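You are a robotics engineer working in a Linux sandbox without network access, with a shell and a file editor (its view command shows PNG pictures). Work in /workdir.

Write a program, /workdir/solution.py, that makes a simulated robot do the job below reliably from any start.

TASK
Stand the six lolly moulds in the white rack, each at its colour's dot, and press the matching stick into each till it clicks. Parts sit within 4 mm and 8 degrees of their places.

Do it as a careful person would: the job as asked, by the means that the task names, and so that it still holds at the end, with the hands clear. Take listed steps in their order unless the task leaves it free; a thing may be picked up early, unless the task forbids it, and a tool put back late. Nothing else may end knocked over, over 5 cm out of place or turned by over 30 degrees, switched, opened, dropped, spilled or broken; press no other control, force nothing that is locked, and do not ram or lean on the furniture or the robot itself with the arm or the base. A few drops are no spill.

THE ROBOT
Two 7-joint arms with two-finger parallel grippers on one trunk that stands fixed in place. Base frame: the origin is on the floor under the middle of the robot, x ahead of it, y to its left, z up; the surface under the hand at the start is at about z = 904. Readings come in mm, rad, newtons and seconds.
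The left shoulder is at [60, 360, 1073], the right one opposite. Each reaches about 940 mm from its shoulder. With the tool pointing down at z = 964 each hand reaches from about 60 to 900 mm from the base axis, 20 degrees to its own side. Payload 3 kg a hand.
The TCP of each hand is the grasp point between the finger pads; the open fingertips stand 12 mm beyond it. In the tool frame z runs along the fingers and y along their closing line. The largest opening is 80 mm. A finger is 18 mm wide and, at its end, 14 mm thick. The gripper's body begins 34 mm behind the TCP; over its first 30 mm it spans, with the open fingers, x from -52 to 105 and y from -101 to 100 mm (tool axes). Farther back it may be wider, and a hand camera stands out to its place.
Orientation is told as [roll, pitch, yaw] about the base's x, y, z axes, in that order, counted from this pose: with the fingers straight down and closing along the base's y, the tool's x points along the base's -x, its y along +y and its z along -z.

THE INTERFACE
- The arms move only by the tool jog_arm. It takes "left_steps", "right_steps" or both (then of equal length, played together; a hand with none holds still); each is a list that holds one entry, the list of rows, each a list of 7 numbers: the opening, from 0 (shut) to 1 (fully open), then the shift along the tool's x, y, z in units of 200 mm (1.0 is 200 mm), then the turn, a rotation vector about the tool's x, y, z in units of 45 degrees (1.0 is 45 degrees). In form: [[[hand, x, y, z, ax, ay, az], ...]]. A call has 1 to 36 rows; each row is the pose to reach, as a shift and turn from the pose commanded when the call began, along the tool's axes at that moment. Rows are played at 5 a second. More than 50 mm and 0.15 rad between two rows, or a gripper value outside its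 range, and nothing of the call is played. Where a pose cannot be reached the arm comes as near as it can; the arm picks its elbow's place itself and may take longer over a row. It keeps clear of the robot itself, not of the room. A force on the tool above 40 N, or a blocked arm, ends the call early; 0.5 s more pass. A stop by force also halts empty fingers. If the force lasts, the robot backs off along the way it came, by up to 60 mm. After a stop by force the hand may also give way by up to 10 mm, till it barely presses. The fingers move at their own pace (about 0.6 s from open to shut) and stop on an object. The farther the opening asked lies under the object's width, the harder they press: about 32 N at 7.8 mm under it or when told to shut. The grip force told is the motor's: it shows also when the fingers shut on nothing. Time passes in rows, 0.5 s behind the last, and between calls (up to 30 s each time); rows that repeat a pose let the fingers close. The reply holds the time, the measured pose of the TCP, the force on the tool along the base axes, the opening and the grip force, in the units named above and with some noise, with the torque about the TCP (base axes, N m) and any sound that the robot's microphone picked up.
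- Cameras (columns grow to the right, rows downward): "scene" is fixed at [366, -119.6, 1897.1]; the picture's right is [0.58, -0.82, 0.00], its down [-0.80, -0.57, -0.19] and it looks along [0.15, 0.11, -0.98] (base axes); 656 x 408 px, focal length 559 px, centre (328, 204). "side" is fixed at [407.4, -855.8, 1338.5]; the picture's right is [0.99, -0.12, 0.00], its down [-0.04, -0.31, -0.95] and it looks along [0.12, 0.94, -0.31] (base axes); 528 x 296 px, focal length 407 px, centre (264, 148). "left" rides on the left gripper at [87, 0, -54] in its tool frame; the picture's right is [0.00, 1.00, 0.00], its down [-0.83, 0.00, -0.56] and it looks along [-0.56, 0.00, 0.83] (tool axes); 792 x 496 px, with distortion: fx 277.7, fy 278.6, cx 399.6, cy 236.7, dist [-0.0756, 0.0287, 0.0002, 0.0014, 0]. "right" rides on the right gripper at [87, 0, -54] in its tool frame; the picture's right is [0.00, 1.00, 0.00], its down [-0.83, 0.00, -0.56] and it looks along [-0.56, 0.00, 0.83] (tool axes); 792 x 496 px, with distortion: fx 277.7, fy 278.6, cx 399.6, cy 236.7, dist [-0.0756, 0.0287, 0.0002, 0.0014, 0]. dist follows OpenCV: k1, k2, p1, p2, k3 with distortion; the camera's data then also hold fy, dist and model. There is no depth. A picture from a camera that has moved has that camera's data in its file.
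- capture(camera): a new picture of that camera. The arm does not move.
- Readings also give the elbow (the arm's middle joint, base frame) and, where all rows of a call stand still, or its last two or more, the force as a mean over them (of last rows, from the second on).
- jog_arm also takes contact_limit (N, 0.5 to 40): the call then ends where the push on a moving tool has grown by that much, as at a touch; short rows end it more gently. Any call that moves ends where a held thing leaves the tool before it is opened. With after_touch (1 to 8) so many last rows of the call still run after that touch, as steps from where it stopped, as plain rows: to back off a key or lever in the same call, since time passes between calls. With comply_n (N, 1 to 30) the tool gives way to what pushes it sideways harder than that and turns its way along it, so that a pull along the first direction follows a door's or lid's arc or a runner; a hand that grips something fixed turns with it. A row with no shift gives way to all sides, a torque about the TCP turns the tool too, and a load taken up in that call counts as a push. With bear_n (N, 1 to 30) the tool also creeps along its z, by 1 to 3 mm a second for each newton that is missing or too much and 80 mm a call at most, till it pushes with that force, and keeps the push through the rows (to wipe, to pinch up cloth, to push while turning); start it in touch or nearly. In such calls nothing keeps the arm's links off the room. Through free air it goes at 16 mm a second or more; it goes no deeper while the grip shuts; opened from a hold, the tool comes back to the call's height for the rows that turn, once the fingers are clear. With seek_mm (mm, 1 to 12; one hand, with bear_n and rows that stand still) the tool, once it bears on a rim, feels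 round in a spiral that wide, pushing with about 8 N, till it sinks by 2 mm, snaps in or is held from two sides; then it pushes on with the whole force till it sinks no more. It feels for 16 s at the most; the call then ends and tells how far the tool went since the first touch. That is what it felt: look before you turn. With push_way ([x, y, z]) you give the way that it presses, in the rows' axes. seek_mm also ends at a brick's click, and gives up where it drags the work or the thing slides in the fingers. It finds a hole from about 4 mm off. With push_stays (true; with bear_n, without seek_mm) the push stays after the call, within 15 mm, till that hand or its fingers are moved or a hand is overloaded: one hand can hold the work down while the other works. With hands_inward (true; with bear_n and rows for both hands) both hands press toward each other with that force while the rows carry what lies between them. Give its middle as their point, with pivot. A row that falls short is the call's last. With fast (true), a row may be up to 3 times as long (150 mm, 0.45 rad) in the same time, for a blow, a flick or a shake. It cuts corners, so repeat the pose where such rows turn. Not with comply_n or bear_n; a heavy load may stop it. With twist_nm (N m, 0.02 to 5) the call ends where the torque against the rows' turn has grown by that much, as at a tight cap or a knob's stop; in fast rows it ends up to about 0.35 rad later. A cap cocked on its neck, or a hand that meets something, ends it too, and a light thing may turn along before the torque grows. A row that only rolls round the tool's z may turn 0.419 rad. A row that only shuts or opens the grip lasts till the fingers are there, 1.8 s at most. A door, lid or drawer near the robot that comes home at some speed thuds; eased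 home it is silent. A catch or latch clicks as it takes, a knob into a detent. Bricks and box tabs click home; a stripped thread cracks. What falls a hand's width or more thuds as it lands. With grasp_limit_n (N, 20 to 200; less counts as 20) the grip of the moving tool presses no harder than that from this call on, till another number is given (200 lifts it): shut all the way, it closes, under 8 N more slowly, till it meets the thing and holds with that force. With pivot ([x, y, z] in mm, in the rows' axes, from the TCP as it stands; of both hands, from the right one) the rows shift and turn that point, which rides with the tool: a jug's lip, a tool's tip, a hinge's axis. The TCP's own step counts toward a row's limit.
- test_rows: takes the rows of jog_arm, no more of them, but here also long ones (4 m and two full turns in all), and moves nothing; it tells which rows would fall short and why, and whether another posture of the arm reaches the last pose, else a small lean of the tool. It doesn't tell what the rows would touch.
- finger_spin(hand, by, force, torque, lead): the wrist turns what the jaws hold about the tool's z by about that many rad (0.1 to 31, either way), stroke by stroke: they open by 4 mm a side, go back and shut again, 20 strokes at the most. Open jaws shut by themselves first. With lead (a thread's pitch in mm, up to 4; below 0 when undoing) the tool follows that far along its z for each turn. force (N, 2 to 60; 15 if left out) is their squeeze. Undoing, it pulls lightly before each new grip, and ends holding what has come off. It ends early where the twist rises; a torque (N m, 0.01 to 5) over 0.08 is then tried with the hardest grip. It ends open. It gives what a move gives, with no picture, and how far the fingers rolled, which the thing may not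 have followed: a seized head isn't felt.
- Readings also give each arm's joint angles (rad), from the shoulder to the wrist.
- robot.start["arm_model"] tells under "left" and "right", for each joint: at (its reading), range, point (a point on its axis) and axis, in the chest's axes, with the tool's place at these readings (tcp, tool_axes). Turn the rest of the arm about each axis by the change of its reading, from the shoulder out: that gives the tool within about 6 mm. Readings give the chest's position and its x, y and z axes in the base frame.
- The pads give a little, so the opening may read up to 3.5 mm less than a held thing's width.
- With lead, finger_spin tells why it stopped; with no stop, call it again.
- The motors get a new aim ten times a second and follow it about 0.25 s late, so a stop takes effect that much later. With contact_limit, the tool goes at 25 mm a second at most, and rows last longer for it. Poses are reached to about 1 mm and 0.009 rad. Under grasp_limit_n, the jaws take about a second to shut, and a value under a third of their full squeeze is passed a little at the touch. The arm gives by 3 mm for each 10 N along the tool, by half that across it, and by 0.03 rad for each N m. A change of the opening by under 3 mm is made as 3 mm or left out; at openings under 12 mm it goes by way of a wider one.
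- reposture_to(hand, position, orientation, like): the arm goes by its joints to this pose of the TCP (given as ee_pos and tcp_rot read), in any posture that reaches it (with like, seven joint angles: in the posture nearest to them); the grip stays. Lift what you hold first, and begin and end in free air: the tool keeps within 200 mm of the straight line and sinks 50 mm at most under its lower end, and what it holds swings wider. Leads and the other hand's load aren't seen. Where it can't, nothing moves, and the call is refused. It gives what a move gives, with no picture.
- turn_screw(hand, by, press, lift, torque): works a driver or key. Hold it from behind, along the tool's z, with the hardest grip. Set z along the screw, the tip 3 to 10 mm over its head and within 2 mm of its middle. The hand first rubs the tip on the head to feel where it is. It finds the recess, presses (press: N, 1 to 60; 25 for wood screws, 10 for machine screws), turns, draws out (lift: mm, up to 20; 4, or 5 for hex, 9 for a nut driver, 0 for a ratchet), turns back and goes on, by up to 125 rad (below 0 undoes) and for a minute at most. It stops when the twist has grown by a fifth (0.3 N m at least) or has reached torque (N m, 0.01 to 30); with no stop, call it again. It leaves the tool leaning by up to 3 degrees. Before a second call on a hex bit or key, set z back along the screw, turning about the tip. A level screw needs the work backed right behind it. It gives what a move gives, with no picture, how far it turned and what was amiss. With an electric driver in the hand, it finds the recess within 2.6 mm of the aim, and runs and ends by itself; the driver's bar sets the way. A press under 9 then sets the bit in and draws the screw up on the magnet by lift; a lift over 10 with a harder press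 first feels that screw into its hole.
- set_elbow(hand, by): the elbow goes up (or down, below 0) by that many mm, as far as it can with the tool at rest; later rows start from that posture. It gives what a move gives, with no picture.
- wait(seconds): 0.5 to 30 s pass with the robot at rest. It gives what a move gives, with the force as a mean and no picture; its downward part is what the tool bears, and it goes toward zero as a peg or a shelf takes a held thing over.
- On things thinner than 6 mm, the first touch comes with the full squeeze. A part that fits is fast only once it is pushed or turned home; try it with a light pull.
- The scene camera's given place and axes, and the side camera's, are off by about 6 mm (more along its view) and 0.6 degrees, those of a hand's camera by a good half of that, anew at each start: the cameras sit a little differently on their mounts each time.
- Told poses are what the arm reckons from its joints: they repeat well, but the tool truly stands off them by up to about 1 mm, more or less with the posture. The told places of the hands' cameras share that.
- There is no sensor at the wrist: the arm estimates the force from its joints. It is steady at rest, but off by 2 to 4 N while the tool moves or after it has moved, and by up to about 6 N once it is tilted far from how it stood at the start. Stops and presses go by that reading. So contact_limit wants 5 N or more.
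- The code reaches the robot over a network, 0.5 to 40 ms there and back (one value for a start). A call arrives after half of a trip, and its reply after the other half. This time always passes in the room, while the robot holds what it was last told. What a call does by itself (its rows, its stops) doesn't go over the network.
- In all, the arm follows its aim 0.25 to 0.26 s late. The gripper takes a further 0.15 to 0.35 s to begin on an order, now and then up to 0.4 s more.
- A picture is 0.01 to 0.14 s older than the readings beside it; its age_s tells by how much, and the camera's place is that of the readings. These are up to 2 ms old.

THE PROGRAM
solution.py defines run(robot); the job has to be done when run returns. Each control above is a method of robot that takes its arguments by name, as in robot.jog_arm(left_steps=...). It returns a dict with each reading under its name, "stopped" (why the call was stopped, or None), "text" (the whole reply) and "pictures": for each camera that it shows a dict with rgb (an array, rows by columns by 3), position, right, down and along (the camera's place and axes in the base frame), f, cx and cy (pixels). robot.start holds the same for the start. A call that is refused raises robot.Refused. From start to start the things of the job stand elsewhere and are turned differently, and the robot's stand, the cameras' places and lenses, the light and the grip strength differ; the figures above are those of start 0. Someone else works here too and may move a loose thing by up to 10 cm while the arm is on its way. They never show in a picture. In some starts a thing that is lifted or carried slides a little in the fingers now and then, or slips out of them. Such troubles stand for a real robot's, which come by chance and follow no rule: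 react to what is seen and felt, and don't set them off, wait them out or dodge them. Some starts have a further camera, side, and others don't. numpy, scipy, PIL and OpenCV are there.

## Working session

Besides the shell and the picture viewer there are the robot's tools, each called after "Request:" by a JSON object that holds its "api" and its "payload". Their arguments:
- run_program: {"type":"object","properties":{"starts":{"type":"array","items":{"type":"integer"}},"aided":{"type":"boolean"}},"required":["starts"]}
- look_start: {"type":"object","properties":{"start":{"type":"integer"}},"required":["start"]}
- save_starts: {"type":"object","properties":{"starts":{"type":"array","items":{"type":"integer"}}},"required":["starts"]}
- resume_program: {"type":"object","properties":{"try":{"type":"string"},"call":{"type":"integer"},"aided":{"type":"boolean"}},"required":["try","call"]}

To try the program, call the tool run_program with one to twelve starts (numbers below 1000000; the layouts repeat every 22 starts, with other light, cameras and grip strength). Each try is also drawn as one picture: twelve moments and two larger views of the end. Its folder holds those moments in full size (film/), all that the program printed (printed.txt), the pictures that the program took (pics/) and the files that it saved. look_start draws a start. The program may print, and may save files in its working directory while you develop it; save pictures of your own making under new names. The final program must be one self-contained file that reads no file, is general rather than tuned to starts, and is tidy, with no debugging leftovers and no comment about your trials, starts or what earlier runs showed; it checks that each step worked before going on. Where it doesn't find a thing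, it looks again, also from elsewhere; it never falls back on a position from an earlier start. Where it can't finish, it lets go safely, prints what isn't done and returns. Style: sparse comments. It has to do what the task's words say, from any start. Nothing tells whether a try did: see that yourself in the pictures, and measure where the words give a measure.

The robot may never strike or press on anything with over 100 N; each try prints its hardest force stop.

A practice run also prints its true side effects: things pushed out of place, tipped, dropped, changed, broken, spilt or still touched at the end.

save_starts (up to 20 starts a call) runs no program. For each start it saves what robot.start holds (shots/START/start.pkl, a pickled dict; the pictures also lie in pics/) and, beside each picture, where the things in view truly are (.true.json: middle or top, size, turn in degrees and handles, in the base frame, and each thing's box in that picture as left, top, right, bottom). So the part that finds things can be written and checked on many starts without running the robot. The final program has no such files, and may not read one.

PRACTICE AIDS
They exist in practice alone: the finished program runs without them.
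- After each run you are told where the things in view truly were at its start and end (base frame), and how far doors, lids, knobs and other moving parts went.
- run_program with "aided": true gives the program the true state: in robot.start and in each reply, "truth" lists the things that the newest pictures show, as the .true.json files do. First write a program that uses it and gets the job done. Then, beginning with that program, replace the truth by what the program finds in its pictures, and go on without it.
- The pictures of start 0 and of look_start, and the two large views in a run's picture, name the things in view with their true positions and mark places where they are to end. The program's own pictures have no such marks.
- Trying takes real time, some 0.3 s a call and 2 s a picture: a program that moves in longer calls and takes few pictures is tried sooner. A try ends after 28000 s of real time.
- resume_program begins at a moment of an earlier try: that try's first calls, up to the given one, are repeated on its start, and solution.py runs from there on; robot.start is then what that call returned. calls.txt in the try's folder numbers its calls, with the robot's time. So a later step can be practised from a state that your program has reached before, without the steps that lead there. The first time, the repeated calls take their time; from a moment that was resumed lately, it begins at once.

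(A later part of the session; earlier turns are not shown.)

```bash
cd /workdir && cat src/g_job.py
```

```text
# ---------------------------------------------------------------- the job

SURVEY = np.array([(60, 148, 212, 0, 0, -1.57), (95, 90, 205, 0, 0, 0),
                   (-25, 105, 215, 0, 0, 0.95), (-190, 130, 250, 0, 0.3, 0)])
UNSEEN = boxes((-380, 260, -340, 340, 0, 150))
ROUNDS, TRIES = 40, 14
# Where a part's foot may be instead (mm across and along the fingers' closing line), likeliest first.
FEELS = ((0, 0), (-3.5, 0), (3.5, 0), (0, 2.5), (0, -2.5), (-7, 0), (7, 0))
Load = collections.namedtuple('Load', 'part hand hold width')


def other(hand):
    return HANDS[hand == 'left']


def carried(load, margin=0.0):
    return gripper(load.width) + load.part.shape.solids.at(inv(load.hold)).grown(margin)


class Job:
    def __init__(self, robot):
        self.body, self.scene, self.load = Body(robot), None, None

    def planner(self, scene=None):
        return Planner(scene or self.scene, self.body.arms, self.body.random)

    def world(self, hand, without=None):
        robot = self.body.solids(other(hand)) + self.body.arms[hand].keep_off
        return robot + self.scene.surfaces() + self.scene.obstacles(without)

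    @contextlib.contextmanager
    def risking(self, tool):
        """If this goes wrong, later plans shun the tool pose."""
        self.scene.snags.append(tool)
        yield
        self.scene.snags.pop()

    def go(self, hand, poses, solids, world, speed=1.0, opening=None):
        """Move to the first pose, if there is a free way and the arm can go on through the others."""
        arm = self.body.arms[hand]
        self.body.straighten(hand, solids, world)
        way = self.body.route(hand, self.body.joints(hand), poses[0], solids, world)
        if way is None or not np.isfinite(arm.track(way[1], poses[None])[1]).all():
            return False
        self.body.follow(hand, way[0], speed, opening)
        return True

    def park(self, hand):
        home = self.body.arms[hand].home
        if apart(self.body.tool(hand), home)[0] > 20 and not self.go(hand, home[None], gripper(80), self.world(hand), opening=80):
            raise Trouble('the %s hand has no free way back' % hand)

    # ---- looking

    def find_kitchen(self):
        body = self.body
        rack = find_rack([body.view(name, picture) for name, picture in body.state['pictures'].items()])
        crowd = boxes((420, 1000, -900, 900, 0, COUNTER_HEIGHT + 225), (620, 1000, -900, 900, COUNTER_HEIGHT + 500, 3000))
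        for hand, offset in itertools.product(HANDS * 2, ((130, -330), (130, -500), (0, 0))):
            if rack is None:
                goal = shifted(body.arms[hand].home, (offset[0], offset[1] * body.arms[hand].side, 0))
                self.go(hand, goal[None], gripper(80), crowd + body.solids(other(hand)))
                rack = find_rack([body.look(hand), body.look('scene')])
        self.scene = None if rack is None else Scene(rack)

    def look_round(self, hand, spots):
        """Pictures from above the counter, each taken as near its spot as the arm gets."""
        arm, views = self.body.arms[hand], []
        world = self.world(hand)
        if gripper(80).at(self.body.tool(hand)).clearance(UNSEEN.at(self.scene.kitchen), 9) > 8:
            world = world + UNSEEN.at(self.scene.kitchen)
        for spot in spots:
            T = self.scene.kitchen @ from_swing(spot * np.tile((1, arm.side), 3))
            goals = shifted(T, np.outer(np.arange(0, 200, 15), unit((arm.points[0] - T[:3, 3]) * (1, 1, 0))))
            joints, strain = arm.reach(goals, arm.rest)
            room = np.minimum(gripper(80).at(goals).clearance(world, 20), arm.solids(joints).clearance(world, 20))
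            if any(self.go(hand, goal[None], gripper(80), world, opening=80) for goal in goals[(strain < 0.8) & (room > 8)][:2]):
                views.append(self.body.look(hand))
        return views

    def survey(self):
        """Look at everything with both hands, and bring the scene up to date."""
        scene, first = self.scene, self.scene.slots is None
        spots = SURVEY + (not first) * self.body.random.uniform(-1, 1, SURVEY.shape) * (25, 20, 0, 0, 0, 0.2)
        self.park('right')
        views = self.look_round('left', spots)
        self.park('left')
        views.append(self.body.look('scene'))
        views += self.look_round('right', spots[::-1])
        if first:
            scene.study_rack(views)
        elif not scene.follow_rack(views):
            rack = find_rack(views)
            if rack is None or not scene.follow_rack(views, rack, (12, 8, 5, 3, 1.5, 1)):
                raise Trouble('the rack is not to be seen')
        if scene.slots is None:
            raise Trouble('the dots cannot be told apart')
        scene.locate(views)
        for part in scene.parts:
            part.tries += 3 * (part.T is None)
        note(self, 'survey', scene.rack[:3, 3], [p.name for p in scene.parts if p.T is None])  #D
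        keep(self, 'survey', views)  #D

    def check(self, part, view):
        """See that the rack and the other parts are still where they were."""
        scene = self.scene
        keep(self, 'check', [view], part, part.T)  #D
        if not scene.follow_rack([view]):
            raise Trouble('the rack has moved')
        for neighbour in scene.parts:
            if neighbour is not part and neighbour.T is not None and not neighbour.doubted and scene.missing(neighbour, [view]):
                neighbour.doubted = True
                raise Trouble('the %s has moved' % neighbour.name)

    def look_at_load(self, play=0.0):
        """Correct the hold by a picture; `play` (rad) is how far the part may have turned as the fingers shut."""
        part, hand, hold, _ = self.load
        view = self.body.look(hand)
        fit = self.scene.in_hand(part, view.tool @ inv(hold), view, play)
        note(self, '  hand %.2f %d' % fit[1:], offset(inv(hold), inv(view.tool) @ fit.T))  #D
        keep(self, 'hand', [view], part, fit.T)  #D
        if fit.agreement < (0.3 if part.tries < 2 else 0.2):
            raise Trouble('the %s does not show in the hand' % part.name)
        self.load, part.T = self.load._replace(hold=inv(fit.T) @ view.tool), fit.T
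        try:
            self.check(part, view)
        finally:
            part.T = None

    # ---- handling

    def approach(self, part, picks):
        """Bring a hand over the part for the best pick that it can get to."""
        for pick in picks[:10]:
            hand = pick.hand
            self.park(other(hand))
            world = self.world(hand)
            height = clear_height(pick.tool, pick.slant, gripper(pick.opening), world)
            way = withdrawn(pick.tool, np.array([height, 14, 0]), pick.slant)
            self.scene.snags.append(pick.tool)
            if self.go(hand, way, gripper(pick.opening) + fingers(self.body.gap(hand)), world, opening=pick.opening):
                self.scene.snags.pop()
                note(self, 'take', part.name, hand, 'cost %.1f' % pick.cost, desc(pick.tool), *((pick.hold[:3, 3], 'w', pick.width) if isinstance(pick, Pick) else ('DRAG', pick.shift)), 'op %.0f' % pick.opening)  #D
                return pick
        raise Trouble('there is no free way to the %s' % part.name)

    def sight(self, part, picks):
        """Approach and look closely; gives the corrected pick, and whether the part lies much as expected."""
        pick, planned = self.approach(part, picks), part.T
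        view = self.body.look(pick.hand)
        fit = self.scene.measure(part, view)
        note(self, '  hover %.2f %d' % fit[1:], offset(part.T, fit.T))  #D
        keep(self, 'hover', [view], part, fit.T)  #D
        if fit.agreement > (0.35 if part.tries < 2 else 0.2):
            part.T = fit.T
        elif fit.seen > 25:
            raise Trouble('the %s is not where it was' % part.name)
        self.check(part, view)
        distance, angle = apart(planned, part.T)
        return pick._replace(tool=part.T @ inv(planned) @ pick.tool), distance < 5 and angle < 0.1

    def drag(self, part):
        """Draw a part that the fingers can't get round into the open."""
        body, drags = self.body, self.planner().drags(part)
        part.tries += 1 if drags else 4
        drag, _ = self.sight(part, drags)
        hand, steps = drag.hand, int(norm(drag.shift) // 40) + 1
        self.scene.snags.append(drag.tool)
        if body.descend(hand, raised(drag.tool, -6), 5, drag.slant) > 11:
            raise Trouble('the fingers met something on the way to the %s' % part.name)
        for _ in range(steps):
            body.aims[hand] = tool = body.tool(hand)
            if body.play(hand, shifted(tool, np.linspace(0, drag.shift / steps, 9)), bear_n=6, push_way=list(-tool[2, :3])):
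                break
            part.T = shifted(part.T, drag.shift / steps)
            note(self, '  dragged', body.tool(hand)[:3, 3], body.state[hand + '_wrist_force'])  #D
            keep(self, 'drag', [body.look(hand)], part, part.T)  #D
            if body.tool(hand)[2, 3] < drag.tool[2, 3] - 7:
                break
        body.aims[hand] = body.tool(hand)
        body.rise(hand, clear_height(body.aims[hand], drag.slant, gripper(0), self.world(hand)), drag.slant)

    def take(self, part, picks):
        body, scene = self.body, self.scene
        for _ in range(3):
            pick, expected = self.sight(part, picks)
            if expected:
                break
            picks = self.planner().picks(part, 30)
        hand, tool = pick.hand, pick.tool
        with self.risking(tool):
            if body.descend(hand, tool, 8, pick.slant) > 4:
                raise Trouble('the fingers met something on the way to the %s' % part.name)
            if body.state['stopped']:
                body.aims[hand] = raised(body.tool(hand), 1)
            body.grip(hand, 0)
            note(self, '  gap', body.gap(hand))  #D
            if body.gap(hand) < max(1.5, pick.width - 8):
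                raise Trouble('the fingers missed the %s' % part.name)
        steady = apart(part.T @ pick.hold, tool)[1] < 0.02 and part.shape.ups(part.T)[:, 2].max() > np.cos(0.06)
        sunk, seat = part.shape is STICK and scene.in_place(part, 3), raised(tool, (scene.goal(part) - part.T)[2, 3])
        self.load, part.T = Load(part, hand, pick.hold, pick.width), None
        part.clicked = sunk and self.press(hand, seat) < 3
        if part.clicked:
            return self.let_go(scene.goal(part))
        body.rise(hand, clear_height(tool, pick.slant, carried(self.load, 4), self.world(hand)), pick.slant)
        self.look_at_load(0.0 if steady else 0.08)

    def bring(self, to_goal):
        """Carry the load to above a place for it; gives the part's pose at that place and whether it is its goal."""
        load, world = self.load, self.world(self.load.hand)
        for put in self.planner().puts(*load, to_goal)[:12]:
            height = clear_height(put.tool, 0, carried(load, 4), world)
            if self.go(load.hand, raised(put.tool, np.array([height, 14, 0])), carried(load, 4), world, 0.7):
                note(self, '  put', 'goal' if put.final else 'stop', 'cost %.1f' % put.cost, desc(put.tool), (put.tool @ inv(load.hold))[:3, 3])  #D
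                return put.tool @ inv(load.hold), put.final
        raise Trouble('there is no free way with the %s' % load.part.name)

    def press(self, hand, seat):
        """Push down to the seat and a little beyond, until it clicks; gives the height left to go."""
        self.body.clicked = False
        for heights, force in (((19, 14, 10, 7, 4, 2, 0, -2, -4), 28), ((-5, -6.5, -8, -10, -12, -14, -16), 20)):
            heights = np.minimum(heights, (self.body.aims[hand] - seat)[2, 3])
            self.body.creep(hand, raised(seat, np.unique(heights)[::-1]), force)
            left = (self.body.tool(hand) - seat)[2, 3]
            note(self, '  press %.1f' % left, self.body.state[hand + '_wrist_force'], self.body.clicked)  #D
            if self.body.clicked or self.body.state['stopped']:
                break
        return left

    def insert(self, place):
        """Put the load into its slot or its mould, feeling for the opening if it lands on the rim."""
        body, (part, hand, hold, _) = self.body, self.load
        lever, hop = hold[2, 3] - part.shape.corners[:, 2].min(), 0
        for across, along in FEELS:
            seat = place @ hold @ pose((0, along, 0), turn(-across / lever * EY))
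            if part.shape is MOULD:
                left, hop = body.descend(hand, raised(seat, -12), 7, hop=hop) - 12, 5
                note(self, '  lowered %.1f' % left, across, along, body.state[hand + '_wrist_force'])  #D
                if left < 20:
                    return left > -9
            elif body.descend(hand, raised(seat, 25), 8, hop=hop) > 3:
                hop = 5
            else:
                left, hop = self.press(hand, seat), 20
                if body.clicked or left < 3:
                    return body.clicked or left > -9
        return False

    def let_go(self, place):
        body, (part, hand, hold, width) = self.body, self.load
        if body.state[hand + '_wrist_force'][2] > 6:
            body.play(hand, raised(body.tool(hand), 0.5)[None])
        body.grip(hand, max(width, body.gap(hand)) + SPARE)
        self.load, part.T = None, place
        part.clicked |= part.shape is STICK and body.clicked and self.scene.in_place(part)
        body.rise(hand, clear_height(body.aims[hand], 0, gripper(body.opening[hand]), self.world(hand)), speed=0.5)

    def put(self, to_goal):
        body, scene, (part, hand) = self.body, self.scene, self.load[:2]
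        for attempt in range(4):
            place, final = self.bring(to_goal)
            rack, planned = scene.rack, self.load.hold
            self.look_at_load()
            distance, angle = apart(planned, self.load.hold)
            if (distance > 5 or angle > 0.12) and attempt < 3:
                continue
            above = body.aims[hand][2, 3]
            if final:
                place = scene.rack @ inv(rack) @ place
                to_goal = down = self.insert(place)
                scene.snags += [place @ self.load.hold] * (not down)
            else:
                down = body.descend(hand, raised(place @ self.load.hold, -4), 7) < 14
            if down:
                part.detours += [self.load.hold] * (not final)
                return self.let_go(place)
            body.rise(hand, above - body.aims[hand][2, 3])
        raise Trouble('the %s would not go down' % part.name)

    def ready(self, part):
        """Moulds come first; a stick's turn comes when no mould is left to try."""
        return part.shape is MOULD or (self.scene.in_place(self.scene.partner(part))
                                       and not any(p.shape is MOULD for p in self.waiting(lost=True)))

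    def waiting(self, lost=False):
        return [part for part in self.scene.parts
                if not self.scene.done(part) and part.tries < TRIES and (lost or part.T is not None)]

    def advance(self, part, picks):
        """Take the part to its goal, or to the free counter if its turn has not come."""
        while picks and part.tries < TRIES:
            part.tries += 1
            self.take(part, picks)
            if self.load:
                self.put(self.ready(part))
            picks = self.ready(part) and not self.scene.in_place(part) and self.planner().picks(part, 10)

    def pressing(self, part):
        """The picks for a part, if it will be harder to take once the others are in the rack."""
        if RACK.at(self.scene.rack).distance(part.T[None, :3, 3])[0] > 130:
            return []
        later = copy.deepcopy(self.scene, {id(thing): thing for thing in (MOULD, STICK, part)})
        for p in later.parts:
            if p is not part and (p.shape is MOULD or part.shape is STICK):
                p.T = later.goal(p)
        now, then = self.planner(), self.planner(later)
        now.tables = then.tables
        cost, picks = cheapest(then.picks(part, 20)), now.picks(part, 20)
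        note(self, 'pressing?', part.name, '%.1f %.1f' % (cheapest(picks), cost))  #D
        return picks if cheapest(picks) + 2 < cost else []

    def easiest(self):
        planner, parts = self.planner(), list(filter(self.ready, self.waiting()))
        for effort, some, most in ((0, [p for p in parts if p.T[2, 2] > 0.97], 6), (5, parts, 18), (40, parts, np.inf)):
            picks, part = min(((planner.picks(part, effort), part) for part in some),
                              key=lambda option: cheapest(option[0]), default=([], None))
            if cheapest(picks) < most:
                return part, picks
        return None

    def work(self):
        for part in self.waiting():
            if part.T[2, 2] < 0.97:
                self.advance(part, self.pressing(part))
        for part, picks in iter(self.easiest, None):
            self.advance(part, picks)
        for part in filter(self.ready, self.waiting()):
            self.drag(part)

    def recover(self):
        """Get the hands empty and clear of everything."""
        body = self.body
        for hand in HANDS:
            body.aims[hand] = body.tool(hand)
            if self.load and self.load.hand == hand and body.gap(hand) > 1.5:
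                with contextlib.suppress(Trouble):
                    body.rise(hand, clear_height(body.aims[hand], 0, carried(self.load, 4), self.world(hand)))
                    self.bring(False)
                body.descend(hand, raised(body.aims[hand], COUNTER_HEIGHT - body.aims[hand][2, 3]), 7)
                self.let_go(None)
            elif gripper(body.gap(hand)).at(body.aims[hand]).clearance(self.world(hand), 20) < 15:
                body.grip(hand, max(body.opening[hand], body.gap(hand) + 6))
                body.rise(hand, clear_height(body.aims[hand], 1, gripper(body.opening[hand]), self.world(hand)), 1)
        self.load = None


def run(robot):
    job, troubled = Job(robot), False
    job.find_kitchen()
    if job.scene is None:
        return print('Not done: the rack was not found.')
    for _ in range(ROUNDS):
        try:
            if troubled:
                job.recover()
            troubled = False
            job.survey()
            if not job.waiting(lost=True):
                break
            job.work()
        except Trouble as trouble:
            troubled = True
            note(job, 'TROUBLE', trouble)  #D
            if DEBUG_STOP(job): break  #D
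    for hand in HANDS:
        with contextlib.suppress(Trouble):
            job.park(hand)
    undone = [part.name for part in job.scene.parts if not job.scene.done(part)]
    print('Not done: %s.' % ', '.join(undone) if undone else 'All six moulds stand in the rack with their sticks in.')
    finish(job)  #D
```

```bash
cd /workdir && cat src/f_plan.py
```

```text
# ---------------------------------------------------------------- planning

REGRASP, COSTLY = 3.0, 50.0
Pick = collections.namedtuple('Pick', 'cost hand tool slant hold width opening base change')
Put = collections.namedtuple('Put', 'cost tool final')
Drag = collections.namedtuple('Drag', 'cost hand tool slant opening shift')
# The places (the goal first) and the cost of finishing from each; the holds' own costs; for each hand and hold
# the cost of finishing, and the best place of each kind.
Onward = collections.namedtuple('Onward', 'places values own held best')


def crowding(room, least, ample, weight=1):
    return weight * (1 - np.maximum(room, 0) / ample) ** 2 + 10 * np.maximum(least - room, 0)


def alike(poses, T, distance):
    return (norm(poses[..., :3, 3] - T[:3, 3]) < distance) & ((poses * T)[..., :3, :3].sum((-1, -2)) > 2.88)


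def cheapest(picks):
    return picks[0].cost if picks else np.inf


def fittest(picks):
    """The cheapest picks, but only two for one hand and hold."""
    counts, kept = collections.Counter(), []
    for pick in sorted(picks, key=lambda pick: pick.cost):
        counts[pick.hand, pick.base] += 1
        kept += [pick] * (counts[pick.hand, pick.base] <= 2)
    return kept[:80]


def clear_height(tool, slant, carried, world):
    """The least height above the tool pose at which the hand and its load are well clear."""
    heights = np.arange(35, 150, 6)
    return heights[np.argmax(carried.at(withdrawn(tool, heights, slant)).clearance(world, 18) - 0.06 * heights)]


class Planner:
    """Rates holds, and chains them by way of stops on the free counter where one hold won't do."""

    def __init__(self, scene, arms, random):
        self.scene, self.arms, self.random, self.tables = scene, arms, random, {}

    def rate(self, part, tools, openings, extra=0.0, T=None, slant=0.0, most=COSTLY):
        """For each hand the cost, if under `most`, of coming down to each tool pose; the part lies at T if given."""
        surfaces, obstacles, cases = self.scene.surfaces(), self.scene.obstacles(part), tools.shape[:-2]
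        tools, openings = tools.reshape(-1, 4, 4), np.broadcast_to(openings, cases).ravel()
        tilt = np.arccos(np.clip(-tools[:, 2, 2], -1, 1))
        costs = np.broadcast_to(extra, (2,) + cases).reshape(2, -1) + np.where(tilt < 1.4, tilt ** 2, np.inf)
        for snag in self.scene.snags:
            costs += 2.5 * alike(tools, snag, 20)
        live = np.flatnonzero(costs.min(0) < most)
        costs[:, live] += crowding(gripper(openings[live]).at(tools[live]).clearance(surfaces, 4), 0.7, 4)
        room = np.full(len(tools), 12.0)
        for height in (0, 14, 32, 55, 80):
            live = np.flatnonzero(costs.min(0) + crowding(room, 2, 12, 8) < most)
            lifted = withdrawn(tools[live], height, slant)
            room[live] = np.minimum(room[live], gripper(openings[live]).at(lifted).clearance(obstacles, 12))
            if slant and height > 14:
                load = part.solids().at(lifted @ inv(tools[live]))
                room[live] = np.minimum(room[live], load.clearance(obstacles, 8) + 4)
        costs += crowding(room, 2, 12, 8)
        if T is not None:
            live = np.flatnonzero(costs.min(0) < most)
            passing = gripper(openings[live, None]).at(withdrawn(tools[live, None], np.array([0, 7, 14, 24]), slant))
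            costs[:, live] += crowding(passing.clearance(part.shape.solids.at(T), 3.5).min(1), 0.5, 3.5, 3)
        for row, arm in zip(costs, self.arms.values()):
            live, others = np.split(np.argsort(row), [min((row < most).sum(), 1500)])
            row[others] = np.inf
            if len(live):
                way = withdrawn(tools[live, None], np.array([70, 14, 0]), slant)
                joints, strain = arm.track(arm.reach(way[:, 0], arm.rest)[0], way)
                free = arm.solids(joints[:, :2]).clearance(surfaces + obstacles + arm.keep_off, 25).min(1)
                row[live] += 2 * strain.max(1) + crowding(free, 5, 25, 3)
        return np.where(costs < most, costs, np.inf).reshape((2,) + cases)

    def stops(self, part):
        """Poses on the free counter in which the part may be put down for a new hold, and how it rests in each."""
        poses, things = [], self.scene.obstacles(part)
        rests = [0, 1, 2] if part.shape is MOULD else [0, 2]
        R = part.shape.lying(rests, 30)
        for side in (-1, 0, 1):
            spots = grid(np.arange(-300, -205, 15), side * 120 + np.arange(-60, 61, 20), [0]).reshape(-1, 3)
            room = np.minimum(things.distance(apply(self.scene.kitchen, spots + 20 * EZ)), 125)
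            spot = spots[np.argmax(room - 0.1 * norm(spots - (-260, side * 120, 0)))]
            lowest = (R[:, 2] @ part.shape.corners.T).min(1)
            poses.append(self.scene.kitchen @ pose(spot - np.outer(lowest, EZ), about(EZ, 10 * side) @ R))
        poses = np.vstack(poses)
        free = part.shape.solids.at(poses).clearance(things, 30) > 20
        return poses[free], np.resize(rests, len(poses))[free]

    def onward(self, part, direct=False):
        """How to finish from each hold: at the goal or, unless `direct`, by way of stops."""
        if (part, direct) not in self.tables:
            holds, places, kinds = part.shape.holds, self.scene.goal(part)[None], np.array([-1])
            if not direct:
                places, kinds = map(np.concatenate, zip((places, kinds), self.stops(part)))
            costs = np.array([self.rate(part, T @ twins(holds.poses), holds.widths + SPARE, T=T, most=15).min(1)
                              for T in places])
            own = holds.costs + sum(2 * alike(twins(holds.poses), hold, 15).any(0) for hold in part.detours)
            values = np.where(kinds < 0, 0, np.inf)
            for _ in range(3):
                values[1:] = REGRASP + (costs[1:] + (costs + values[:, None, None]).min(0) + own).min((1, 2))
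            totals = costs + values[:, None, None]
            best = [np.flatnonzero(kinds == kind)[totals[kinds == kind].argmin(0)] for kind in set(kinds)]
            self.tables[part, direct] = Onward(places, np.minimum(values, 25), own, totals.min(0) + own, np.array(best))
        return self.tables[part, direct]

    def options(self, part, T, onward, bases, changes, most):
        """The best picks for holds that are shifted, turned and skewed; skewed fingers turn the part as they close."""
        holds, slant, k = part.shape.holds, float(T[2, 2] < 0.97), bases % len(onward.own)
        kept = twins(holds.poses).reshape(-1, 4, 4)[bases] @ small(changes * (1, 0, 1, 0, 1, 0))
        skews, widths, angles = turn(changes[:, 3:] * (1, 0, 1)), holds.widths[k], np.abs(changes[:, 3::2])
        spans = widths / np.cos(angles).prod(-1) + 18 * np.tan(angles).sum(-1)
        tools, openings = T @ kept @ pose(R=skews), np.minimum(spans + SPARE + changes[:, 1], 80)
        extra = 10 * norm(angles) + 40 * np.maximum(angles - (0.5, 0.8), 0).sum(1) + 0.1 * norm(changes[:, :3])
        costs = self.rate(part, tools, openings, onward.held[:, k] + extra, T, slant, most)

        def best(costs, count):
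            order = np.argsort(costs, None)[:min(np.isfinite(costs).sum(), count)]
            return np.unravel_index(order, costs.shape)

        hands, cases = best(costs, 400)
        shares = part.shape.overlap(kept[cases], skews[cases], widths[cases]) / np.minimum(holds.shares[k[cases]], 0.28)
        shortfall = np.where(shares > 0.25, 17 * np.maximum(1 - shares, 0) + 55 * np.maximum(0.5 - shares, 0), np.inf)
        costs, rough = np.full_like(costs, np.inf), costs
        costs[hands, cases] = rough[hands, cases] + shortfall
        hands, cases = best(costs, 100)
        places = onward.best[:, hands, k[cases]]
        finishing = self.rate_puts(part, onward, places, kept[cases], widths[cases])[hands, :, :, np.arange(len(cases))]
        costs = costs[hands, cases] + np.maximum(
            finishing.min((1, 2)) + onward.own[k[cases]] - onward.held[hands, k[cases]], 0)
        return [Pick(cost, HANDS[hand], tools[i], slant, kept[i], widths[i], openings[i], bases[i], changes[i])
                for cost, hand, i in zip(costs, hands, cases) if cost < most]

    def picks(self, part, effort, shift=0, most=COSTLY):
        """Ways to take the part, best first; with effort also by way of stops, and bettered in so many rounds."""
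        onward, random, T = self.onward(part, direct=not effort), self.random, shifted(part.T, shift)
        bases = np.arange(2 * len(onward.own))
        picks = fittest(self.options(part, T, onward, bases, np.zeros((len(bases), 6)), most))
        for generation in range(effort):
            if cheapest(picks) < onward.held.min() + 5:
                break
            if generation % 10 == 0 or not picks:
                parents = np.tile(bases, 8)
                changes = random.triangular(-1, 0, 1, (len(parents), 6)) * (5, 0, 6, 0.6, 0.15, 0.85)
            else:
                chosen = [picks[i] for i in (random.random(500) ** 2 * len(picks)).astype(int)]
                parents = np.array([pick.base for pick in chosen])
                changes = random.normal(size=(500, 6)) * (2, 1, 2, 0.12, 0.12, 0.12) * random.uniform(0.15, 1, (500, 1))
                changes += [pick.change for pick in chosen]
            picks = fittest(picks + self.options(part, T, onward, parents, changes, 400))
        return [pick for pick in picks if pick.cost < most]

    def rate_puts(self, part, onward, places, holds, widths):
        """Costs by hand, twin and place. At a stop the fingers may touch the counter a little before the part does."""
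        tools = raised(onward.places[places], 3 * (places > 0)) @ twins(holds)[:, None]
        return self.rate(part, tools, widths + SPARE, onward.values[places], most=400)

    def puts(self, part, hand, hold, width, to_goal):
        """Ways to put the held part down, best first."""
        puts = []
        for direct in (True, False)[not to_goal:]:
            if not any(put.cost < REGRASP + 1 for put in puts):
                onward = self.onward(part, direct)
                places = np.arange(not direct, len(onward.places))
                costs = self.rate_puts(part, onward, places, hold, width)[HANDS.index(hand)]
                puts += [Put(costs[twin, k], onward.places[places[k]] @ twins(hold)[twin], direct)
                         for twin, k in zip(*np.nonzero(costs < COSTLY))]
        return sorted(puts, key=lambda put: put.cost)

    def touches(self, part):
        """Tool poses at which the shut fingertips rest on the part, and their costs for each hand."""
        spread = np.array([6, 0, 34, 1, 1, np.pi])
        kept, new = np.zeros((0, 6)), self.random.uniform(-1, 1, (12000, 6)) * spread
        for _ in range(15):
            x = np.clip(np.vstack([kept, new]), -spread, spread)
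            points, R = apply(part.T, x[:, :3]), from_swing(x)[:, :3, :3]
            for _ in range(30):
                points += np.outer(part.solids().distance(points) < 0, EZ)
            tips = np.c_[np.clip(-8 * R[:, 2, :2], -1, 1) * (9, 15), np.full(len(R), 12)]
            tools = pose(points - (R @ tips[..., None])[..., 0], R)
            extra = np.where(np.abs(fingers(0).at(tools).clearance(part.solids(), 5)) < 1.5, 0.1 * norm(x[:, :3]), np.inf)
            costs = self.rate(part, tools, 0, extra, slant=1.0, most=1000)
            order = np.argsort(costs.min(0))[:150]
            kept = x[order]
            new = np.tile(kept, (4, 1)) + self.random.normal(size=(600, 6)) * (1, 0, 3, 0.06, 0.06, 0.1)
        return tools[order], costs[:, order]

    def drags(self, part):
        """Ways to draw a part that can't be taken into the open, best first."""
        headings = about(EZ, np.arange(0, 360, 15)) @ self.scene.kitchen[:3, 0]
        shifts = np.multiply.outer([25, 50, 90, 140, 200, 270], headings).reshape(-1, 3)
        ways = raised(shifted(part.T, shifts[:, None] * np.linspace(0, 1, 12)[:, None]), 3)
        sunk = -part.shape.solids.at(ways).clearance(self.scene.obstacles(part) + self.scene.surfaces(), 0).min(1)
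        (tools, start), drags = self.touches(part), []
        for shift, depth in zip(shifts[sunk < 6], sunk[sunk < 6]):
            costs = start + self.rate(part, shifted(tools, np.linspace(shift / 5, shift, 5)[:, None]), 0).max(1)
            hand, i = np.unravel_index(costs.argmin(), costs.shape)
            if costs[hand, i] < COSTLY:
                taking = min(cheapest(self.picks(part, 3, shift, 400)), 400)
                drags.append(Drag(costs[hand, i] + taking + 0.03 * norm(shift) + 2 * depth, HANDS[hand], tools[i], 1.0, 0.0, shift))
        return sorted(drags, key=lambda drag: drag.cost)
```

```bash
cd /workdir && cat src/e_motion.py src/d_arm.py src/z_debug.py
```

```text
# ---------------------------------------------------------------- moving

class Trouble(Exception):
    """A step that did not work out."""


def effort(swings):
    """Rows needed between neighbouring swings at full speed."""
    steps = np.diff(swings, axis=-2)
    return np.maximum(norm(steps[..., :3]) / 44, norm(steps[..., 3:]) / 0.13)


def curve(controls, t):
    t = np.asarray(t)[:, None]
    return np.hstack([(1 - t) ** 3, 3 * t * (1 - t) ** 2, 3 * t * t * (1 - t), t ** 3]) @ controls


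def paced(swings, speed):
    """Poses for the rows along a way, starting and ending gently."""
    along = np.r_[0, np.cumsum(effort(swings) / speed + 1e-9)]
    count = int(np.ceil(along[-1] + 1.8))
    steps = np.minimum(1, 0.36 * np.minimum(np.arange(count) + 1, count - np.arange(count)) + 0.02)
    marks = np.cumsum(steps) / steps.sum() * along[-1]
    return from_swing(np.column_stack([np.interp(marks, along, column) for column in swings.T]))


def subdivided(start, poses, length, angle):
    rows = []
    for A, B in zip([start, *poses], poses):
        rows.extend(blend(A, B, np.linspace(0, 1, int(max(np.divide(apart(A, B), (length, angle)))) + 2)[1:]))
    return np.array(rows)


def withdrawn(tool, height, slant=0.0):
    """The tool lifted by this height; with a slant it also backs off along its axis after the first 14 mm."""
    back = -tool[..., :3, 2] * (1, 1, 0) / np.maximum(-tool[..., 2, 2, None], 0.7)
    return shifted(raised(tool, height), slant * np.maximum(np.asarray(height) - 14, 0)[..., None] * back)


class Body:
    """The robot's arms and cameras."""

    def __init__(self, robot):
        self.robot, self.state = robot, robot.start
        self.mounts = {name: Mount() for name in HANDS + ('scene', 'side')}
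        chest = pose(self.state['chest position'], frame(self.state['chest axes'][2], self.state['chest axes'][0]))
        self.arms = {hand: Arm(self.state['arm_model'][hand], chest) for hand in HANDS}
        self.opening = dict.fromkeys(HANDS, 80.0)
        self.aims = {hand: self.tool(hand) for hand in HANDS}
        self.random, self.clicked = np.random.default_rng(0), False

    def tool(self, hand):
        R = Rotation.from_euler('xyz', self.state[hand + '_tcp_rot']).as_matrix() @ TOOL_DOWN
        return pose(self.state[hand + '_ee_pos'], R)

    def joints(self, hand):
        return np.array(self.state[hand + '_joint angles'])

    def gap(self, hand):
        return float(self.state[hand + '_finger_gap'])

    def solids(self, hand):
        return self.arms[hand].solids(self.joints(hand)) + gripper(self.gap(hand)).at(self.tool(hand))

    def view(self, camera, picture):
        robot = sum((self.solids(hand) for hand in HANDS if hand != camera), boxes())
        return View(camera, picture, self.mounts[camera], robot, self.gap(camera) if camera in HANDS else 0)

    def look(self, camera):
        view = self.view(camera, self.robot.capture(camera=camera)['pictures'][camera])
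        if camera in HANDS:
            self.aims[camera] = view.tool
        return view

    def play(self, hand, poses, opening=None, **options):
        """Go through the poses; returns why the move stopped early, if it did."""
        if opening is not None:
            self.opening[hand] = float(np.clip(opening, 0, 80))
        poses = subdivided(self.aims[hand], poses, 49, 0.147)
        for rows in np.array_split(poses, -(-len(poses) // 36)):
            steps = inv(self.aims[hand]) @ rows
            steps = np.c_[np.full(len(rows), self.opening[hand] / 80), steps[:, :3, 3] / 200,
                          rotvec(steps[:, :3, :3]) / (np.pi / 4)]
            try:
                self.state = self.robot.jog_arm(**{hand + '_steps': [steps.tolist()]}, **options)
            except self.robot.Refused as refusal:
                raise Trouble('a move was refused: %s' % refusal)
            self.clicked |= any(sound in str(self.state.get('heard')) for sound in ('click', 'snap'))
            trace(self, hand, rows, options)  #D
            distance, angle = apart(self.tool(hand), rows[-1])
            followed = not self.state['stopped'] and distance < 12 and angle < 0.05
            self.aims[hand] = rows[-1] if followed else self.tool(hand)
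            if self.state['stopped']:
                return self.state['stopped']
        return None

    def creep(self, hand, poses, force):
        """Go slowly from pose to pose, up to a touch of this force; gives the height left to go."""
        self.play(hand, subdivided(self.aims[hand], poses, 8, 0.08), contact_limit=force)
        return (self.tool(hand) - poses[-1])[2, 3]

    def descend(self, hand, goal, force, slant=0.0, hop=0.0):
        """Hop up a little if asked, line up over the goal and sink to it."""
        start = raised(self.aims[hand], hop)
        drop = start[2, 3] - goal[2, 3]
        way = withdrawn(goal, np.array([drop, 14, 0] if slant else [drop, 0]), slant)
        return self.creep(hand, [start, *way] if hop else way, force)

    def rise(self, hand, height, slant=0.0, speed=0.3):
        way = to_swing(withdrawn(self.aims[hand], np.linspace(0, height, 30), slant))
        self.follow(hand, way, speed)

    def grip(self, hand, opening):
        self.play(hand, self.aims[hand][None], opening)

    def straighten(self, hand, carried, world):
        """The elbow creeps round with every move; bring it back if the way there is free."""
        arm, q, T = self.arms[hand], self.joints(hand), self.aims[hand]
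        (ideal,), (strain,) = arm.reach(T[None], arm.rest)
        if np.isfinite(strain) and np.abs(ideal - q).max() > 0.4:
            joints = np.linspace(q, ideal, 15)
            tools = arm.forward(joints)
            room = np.minimum(carried.at(tools).clearance(world, 70), arm.solids(joints).clearance(world, 70))
            sway = apart(tools[0], tools)[0].max()
            trace_posture(self, hand, ideal, room.min(), sway)  #D
            if room.min() > min(6 + sway / 2, max(25, sway / 2.5)):
                angles = Rotation.from_matrix(T[:3, :3] @ TOOL_DOWN).as_euler('xyz')
                with contextlib.suppress(self.robot.Refused):
                    self.state = self.robot.reposture_to(hand=hand, position=T[:3, 3].tolist(),
                                                         orientation=angles.tolist(), like=ideal.tolist())
                    trace(self, hand, T[None], self.joints(hand) - ideal)  #D
                    if self.state['stopped']:
                        raise Trouble(self.state['stopped'])

    def route(self, hand, q, goal, carried, world):
        """A free, smooth way from the posture q to the goal: its swings and the joints at its end."""
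        arm = self.arms[hand]
        start, end = arm.swing(arm.forward(q)), arm.swing(goal)
        for count, spread in ((40, 1.0), (160, 1.8)):
            ends = np.tile(end, (count, 1))
            ends[count * 3 // 4:, 5] -= 2 * np.pi * np.sign(end[5] - start[5]) * (abs(end[5] - start[5]) > 1.5)
            controls = start + np.linspace(0, 1, 4)[:, None] * (ends - start)[:, None]
            inner, chance = controls[1:, 1:3], self.random.random((6, count - 1, 2))
            inner[..., :3] += (np.stack([start, end])[:, :3] - inner[..., :3]) * chance[0, ..., None]
            inner[..., 3:] += (np.stack([start, end])[:, 3:] - inner[..., 3:]) * (chance[1, ..., None] * 2 - 1)
            inner[..., 0] -= 150 * spread * chance[2] ** 2
            inner[..., 1] += 50 * spread * (chance[3] - chance[4])
            inner[..., 2] += 110 * spread * (chance[5] - 0.1)
            length = effort(curve(controls, np.linspace(0, 1, 20))).sum(-1)
            swings = curve(controls, np.linspace(0, 1, int(np.clip(2 * length[0], 12, 60))))
            poses = from_swing(swings)
            joints, strain = arm.track(q, poses)
            strain[:, :2] = np.minimum(strain[:, :2], 2)
            cost = length + 4 * strain.max(1) + 4 * strain[:, -1]
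            good = np.isfinite(cost)
            if good.any():
                room = np.minimum(carried.at(poses[good]).clearance(world, 30),
                                  arm.solids(joints[good]).clearance(world, 30))
                least = np.minimum(8, np.minimum(room[:, 0], np.maximum(room[:, -1], 3)) - 1)
                cost[good] += np.where(room.min(1) > least, 25 * ((1 - room / 30) ** 2).mean(1)
                                       + 25 * (1 - room.min(1) / 30), np.inf)
                best = cost.argmin()
                if np.isfinite(cost[best]):
                    return curve(controls[best], np.linspace(0, 1, 80)), joints[best, -1]
        return None

    def follow(self, hand, way, speed, opening=None):
        poses = paced(way, speed)
        stopped = self.play(hand, poses, opening)
        distance, angle = apart(self.tool(hand), poses[-1])
        if stopped or distance > 8 or angle > 0.06:
            raise Trouble('the %s hand did not arrive: %s' % (hand, stopped))


# ---------------------------------------------------------------- arms

def to_swing(T):
    """A tool pose as position, lean (a level rotation vector) and yaw."""
    q = Rotation.from_matrix(T[..., :3, :3].reshape(-1, 3, 3) @ TOOL_DOWN).as_quat(canonical=True)
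    yaw = 2 * np.arctan2(q[:, 2], q[:, 3])
    lean = (Rotation.from_quat(q) * Rotation.from_rotvec(-yaw[:, None] * EZ)).as_rotvec()
    return np.concatenate([T[..., :3, 3], np.c_[lean[:, :2], yaw].reshape(T.shape[:-2] + (3,))], -1)


def from_swing(s):
    return pose(s[..., :3], turn(s[..., 3:] * (1, 1, 0)) @ turn(s[..., 3:] * EZ) @ TOOL_DOWN)


def limb(a, b, radius, side, width=0):
    half = np.array([width / 2, 0, norm(b - a) / 2])
    return Solids(pose((a + b + side * width) / 2, frame(b - a, side))[None], half[None], np.array([radius]))


class Arm:
    """An arm's kinematics; `track` moves the joints as little as possible, as the robot does."""

    def __init__(self, model, chest):
        self.at = np.array(model['at'])
        self.low, self.high = np.array(model['range']).T
        self.points = p = apply(chest, model['point'])
        self.axes = a = unit(model['axis']) @ chest[:3, :3].T
        self.tool = chest @ pose(model['tcp'], frame(model['tool_axes'][2], model['tool_axes'][0]))
        self.twists = np.zeros((7, 4, 4))
        self.twists[:, :3, :3], self.twists[:, :3, 3] = np.cross(np.eye(3), a[:, None]), np.cross(p, a)
        self.side = np.sign(p[0, 1])
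        flange, forearm = apply(self.tool, (0, 0, -207)), a[4] * np.sign(a[4] @ (p[3] - p[4]))
        self.limbs = ((2, limb(p[1], p[3], 68.0, a[3])), (4, limb(p[3], p[4], 62.0, a[5])),
                      (4, limb(p[4] + 170 * forearm, p[4], 48.0, -self.side * a[5], 82)),
                      (5, limb(p[4], flange, 52.0, a[5])),
                      (5, limb(flange, apply(self.tool, (0, 0, -245)), 48.0, a[5])))
        shoulder = p[0] * (1, -1, 1)
        self.keep_off = limb(shoulder - 300 * EZ, shoulder + 60 * EZ, 160.0, EX)    # round the other shoulder
        self.home = pose((330, 430 * self.side, COUNTER_HEIGHT + 290), TOOL_DOWN)
        self.rest = np.array([0, 0, 0, 2, 0, 1.4, 0])
        self.rest = self.reach(self.home[None], self.rest)[0][0]

    def frames(self, q):
        angle = (q - self.at)[..., None, None]
        F = np.eye(4) + np.sin(angle) * self.twists + (1 - np.cos(angle)) * (self.twists @ self.twists)
        for j in range(1, 7):
            F[..., j, :, :] = F[..., j - 1, :, :] @ F[..., j, :, :]
        return F

    def forward(self, q):
        return self.frames(q)[..., 6, :, :] @ self.tool

    def solids(self, q):
        F = self.frames(q)
        return sum((solid.at(F[..., j, :, :]) for j, solid in self.limbs), boxes())

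    def step(self, q, goal):
        """The joints after one step toward the goal, and the error (mm) before it."""
        F = self.frames(q)
        T = F[..., 6, :, :] @ self.tool
        axes = (F[..., :3, :3] @ self.axes[..., None])[..., 0]
        points = (F[..., :3, :3] @ self.points[..., None])[..., 0] + F[..., :3, 3]
        J = np.concatenate([np.cross(axes, T[..., None, :3, 3] - points) / 300, axes], -1)
        error = np.concatenate([(goal[..., :3, 3] - T[..., :3, 3]) / 300,
                                np.cross(T[..., :3, :3], goal[..., :3, :3], axis=-2).sum(-1) / 2], -1)
        change = J @ np.linalg.solve(np.swapaxes(J, -1, -2) @ J + 1e-3 * np.eye(6), error[..., None])
        return q + np.clip(change[..., 0], -0.5, 0.5), 300 * norm(error)

    def track(self, q, poses):
        """Joints and their strain along ways of poses (way, step, 4, 4)."""
        q, joints, misses = np.broadcast_to(q, poses.shape[:-3] + (7,)), [], []
        for k in range(poses.shape[-3]):
            for _ in range(3):
                q, miss = self.step(q, poses[..., k, :, :])
            joints.append(q)
            misses.append(miss)
        joints = np.stack(joints, -2)
        return joints, np.where(np.stack(misses, -1) < 3, self.strain(joints), np.inf)

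    def strain(self, q):
        """Zero well inside the joints' ranges, infinite at their ends and with the arm stretched."""
        room = np.minimum(q - self.low, self.high - q) - 0.08
        room[..., 3] = np.minimum(room[..., 3], q[..., 3] - 0.72)
        return np.where(room.min(-1) > 0, (np.maximum(1 - room / 0.45, 0) ** 2).sum(-1), np.inf)

    def swing(self, T):
        """The swing of a pose, with the yaw that keeps the last joint in its range."""
        s = to_swing(T)
        out = s[..., :2] - self.points[0, :2]
        middle = np.arctan2(out[..., 1], out[..., 0]) - (
            self.low[6] + self.high[6]) / 2 * np.sign(self.axes[6] @ self.tool[:3, 2])
        s[..., 5] = middle + (s[..., 5] - middle + np.pi) % (2 * np.pi) - np.pi
        return s

    def reach(self, goals, q):
        """Joints and strain at each goal, going there directly from the posture q."""
        start, end = self.swing(self.forward(q)), self.swing(goals)
        for s in np.linspace(0, 1, 8)[1:]:
            q = self.step(np.broadcast_to(q, (len(goals), 7)), from_swing(start + s * (end - start)))[0]
        q, strain = self.track(q, goals[:, None])
        return q[:, 0], strain[:, 0]


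import pickle, time
np.set_printoptions(precision=1, suppress=True, linewidth=200)
LOG, KEPT, T0, TROUBLES = [], [], time.time(), []
def note(job, *a):
    line = '%d %s' % (job.body.state['time'], ' '.join(str(x) for x in a))
    LOG.append(line)
    open('log.txt', 'a').write(line + '\n')
    if a[0] in ('TROUBLE', 'moved?'): print(line[:200])
def trace(body, hand, rows, options):
    s = body.state
    body.calls = getattr(body, 'calls', 0) + 1
    open('log.txt', 'a').write('      . %.1f %s n%d %s e%s F%s g%.1f %s %s\n' % (s['time'], hand[0], len(rows), rows[-1][:3, 3].round(), (body.tool(hand) - rows[-1])[:3, 3], np.array(s[hand + '_wrist_force']), body.gap(hand), (s['stopped'] or '')[:90] + ' '.join('!!' + l[:160] for l in s.get('text', '').split('\n') if 'leant' in l or 'reach' in l), s.get('heard') or ('' if isinstance(options, dict) else np.abs(options).max().round(2))))
def trace_posture(body, hand, ideal, room, sway):
    open('log.txt', 'a').write('      . drift %.2f room %.0f sway %.0f\n' % (np.abs(ideal - body.joints(hand)).max(), room, sway))
def desc(T):
    s = to_swing(T); return 'tilt %.0f yaw %.0f' % (np.degrees(norm(s[3:5])), np.degrees(s[5]))
def offset(A, B):
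    return np.r_[B[:3, 3] - A[:3, 3], np.degrees(rotvec(B[:3, :3] @ A[:3, :3].T))]
def keep(job, kind, views, part=None, T=None):
    sc = job.scene
    rec = dict(kind=kind, time=job.body.state['time'], part=part and sc.parts.index(part), T=T, rack=sc.rack, kitchen=sc.kitchen, slots=sc.slots,
               parts=[p.T for p in sc.parts], load=job.load and (job.load.hand, job.load.hold, job.load.width),
               truth=TRUTH.copy(), state={k: v for k, v in job.body.state.items() if k not in ('pictures', 'text', 'arm_model')},
               views=[] if kind == 'check' else [dict(name=v.name, jpg=cv2.imencode('.png', v.rgb)[1] if False else cv2.imencode('.jpg', v.rgb[..., ::-1], [cv2.IMWRITE_JPEG_QUALITY, 97, cv2.IMWRITE_JPEG_SAMPLING_FACTOR, 0x111111])[1], gap=v.gap, told=v.told, focal=v.focal, centre=v.centre, dist=v.dist,
                           offset=v.mount.offset, white=v.mount.white, robot=(v.robot.T, v.robot.half, v.robot.radius)) for v in views])
    if part is not None and part.name in TRUTH and kind != 'check':
        t = TRUTH[part.name]; open('log.txt', 'a').write('        true err %s tilt %.0f/%s\n' % (T[:3, 3] - t['centre'], np.degrees(np.arccos(np.clip(T[2, 2], -1, 1))), t.get('tilt')))
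    with open('kept.pkl', 'ab') as f: pickle.dump(rec, f)
def DEBUG_STOP(job):
    TROUBLES.append(1); return len(TROUBLES) >= MAXT
def finish(job):
    print('sim %d real %d cpu %d' % (job.body.state['time'], time.time() - T0, time.process_time()))
MAXT = 8
TRUTH = {}
_run = run
def run(robot):
    class Spy:
        def __getattr__(self, name): return getattr(robot, name)
        def capture(self, camera):
            r = robot.capture(camera=camera)
            for t in r.get('truth', []): TRUTH[t['name'].replace('lolly ', '')] = t
            return r
    _run(Spy())
```

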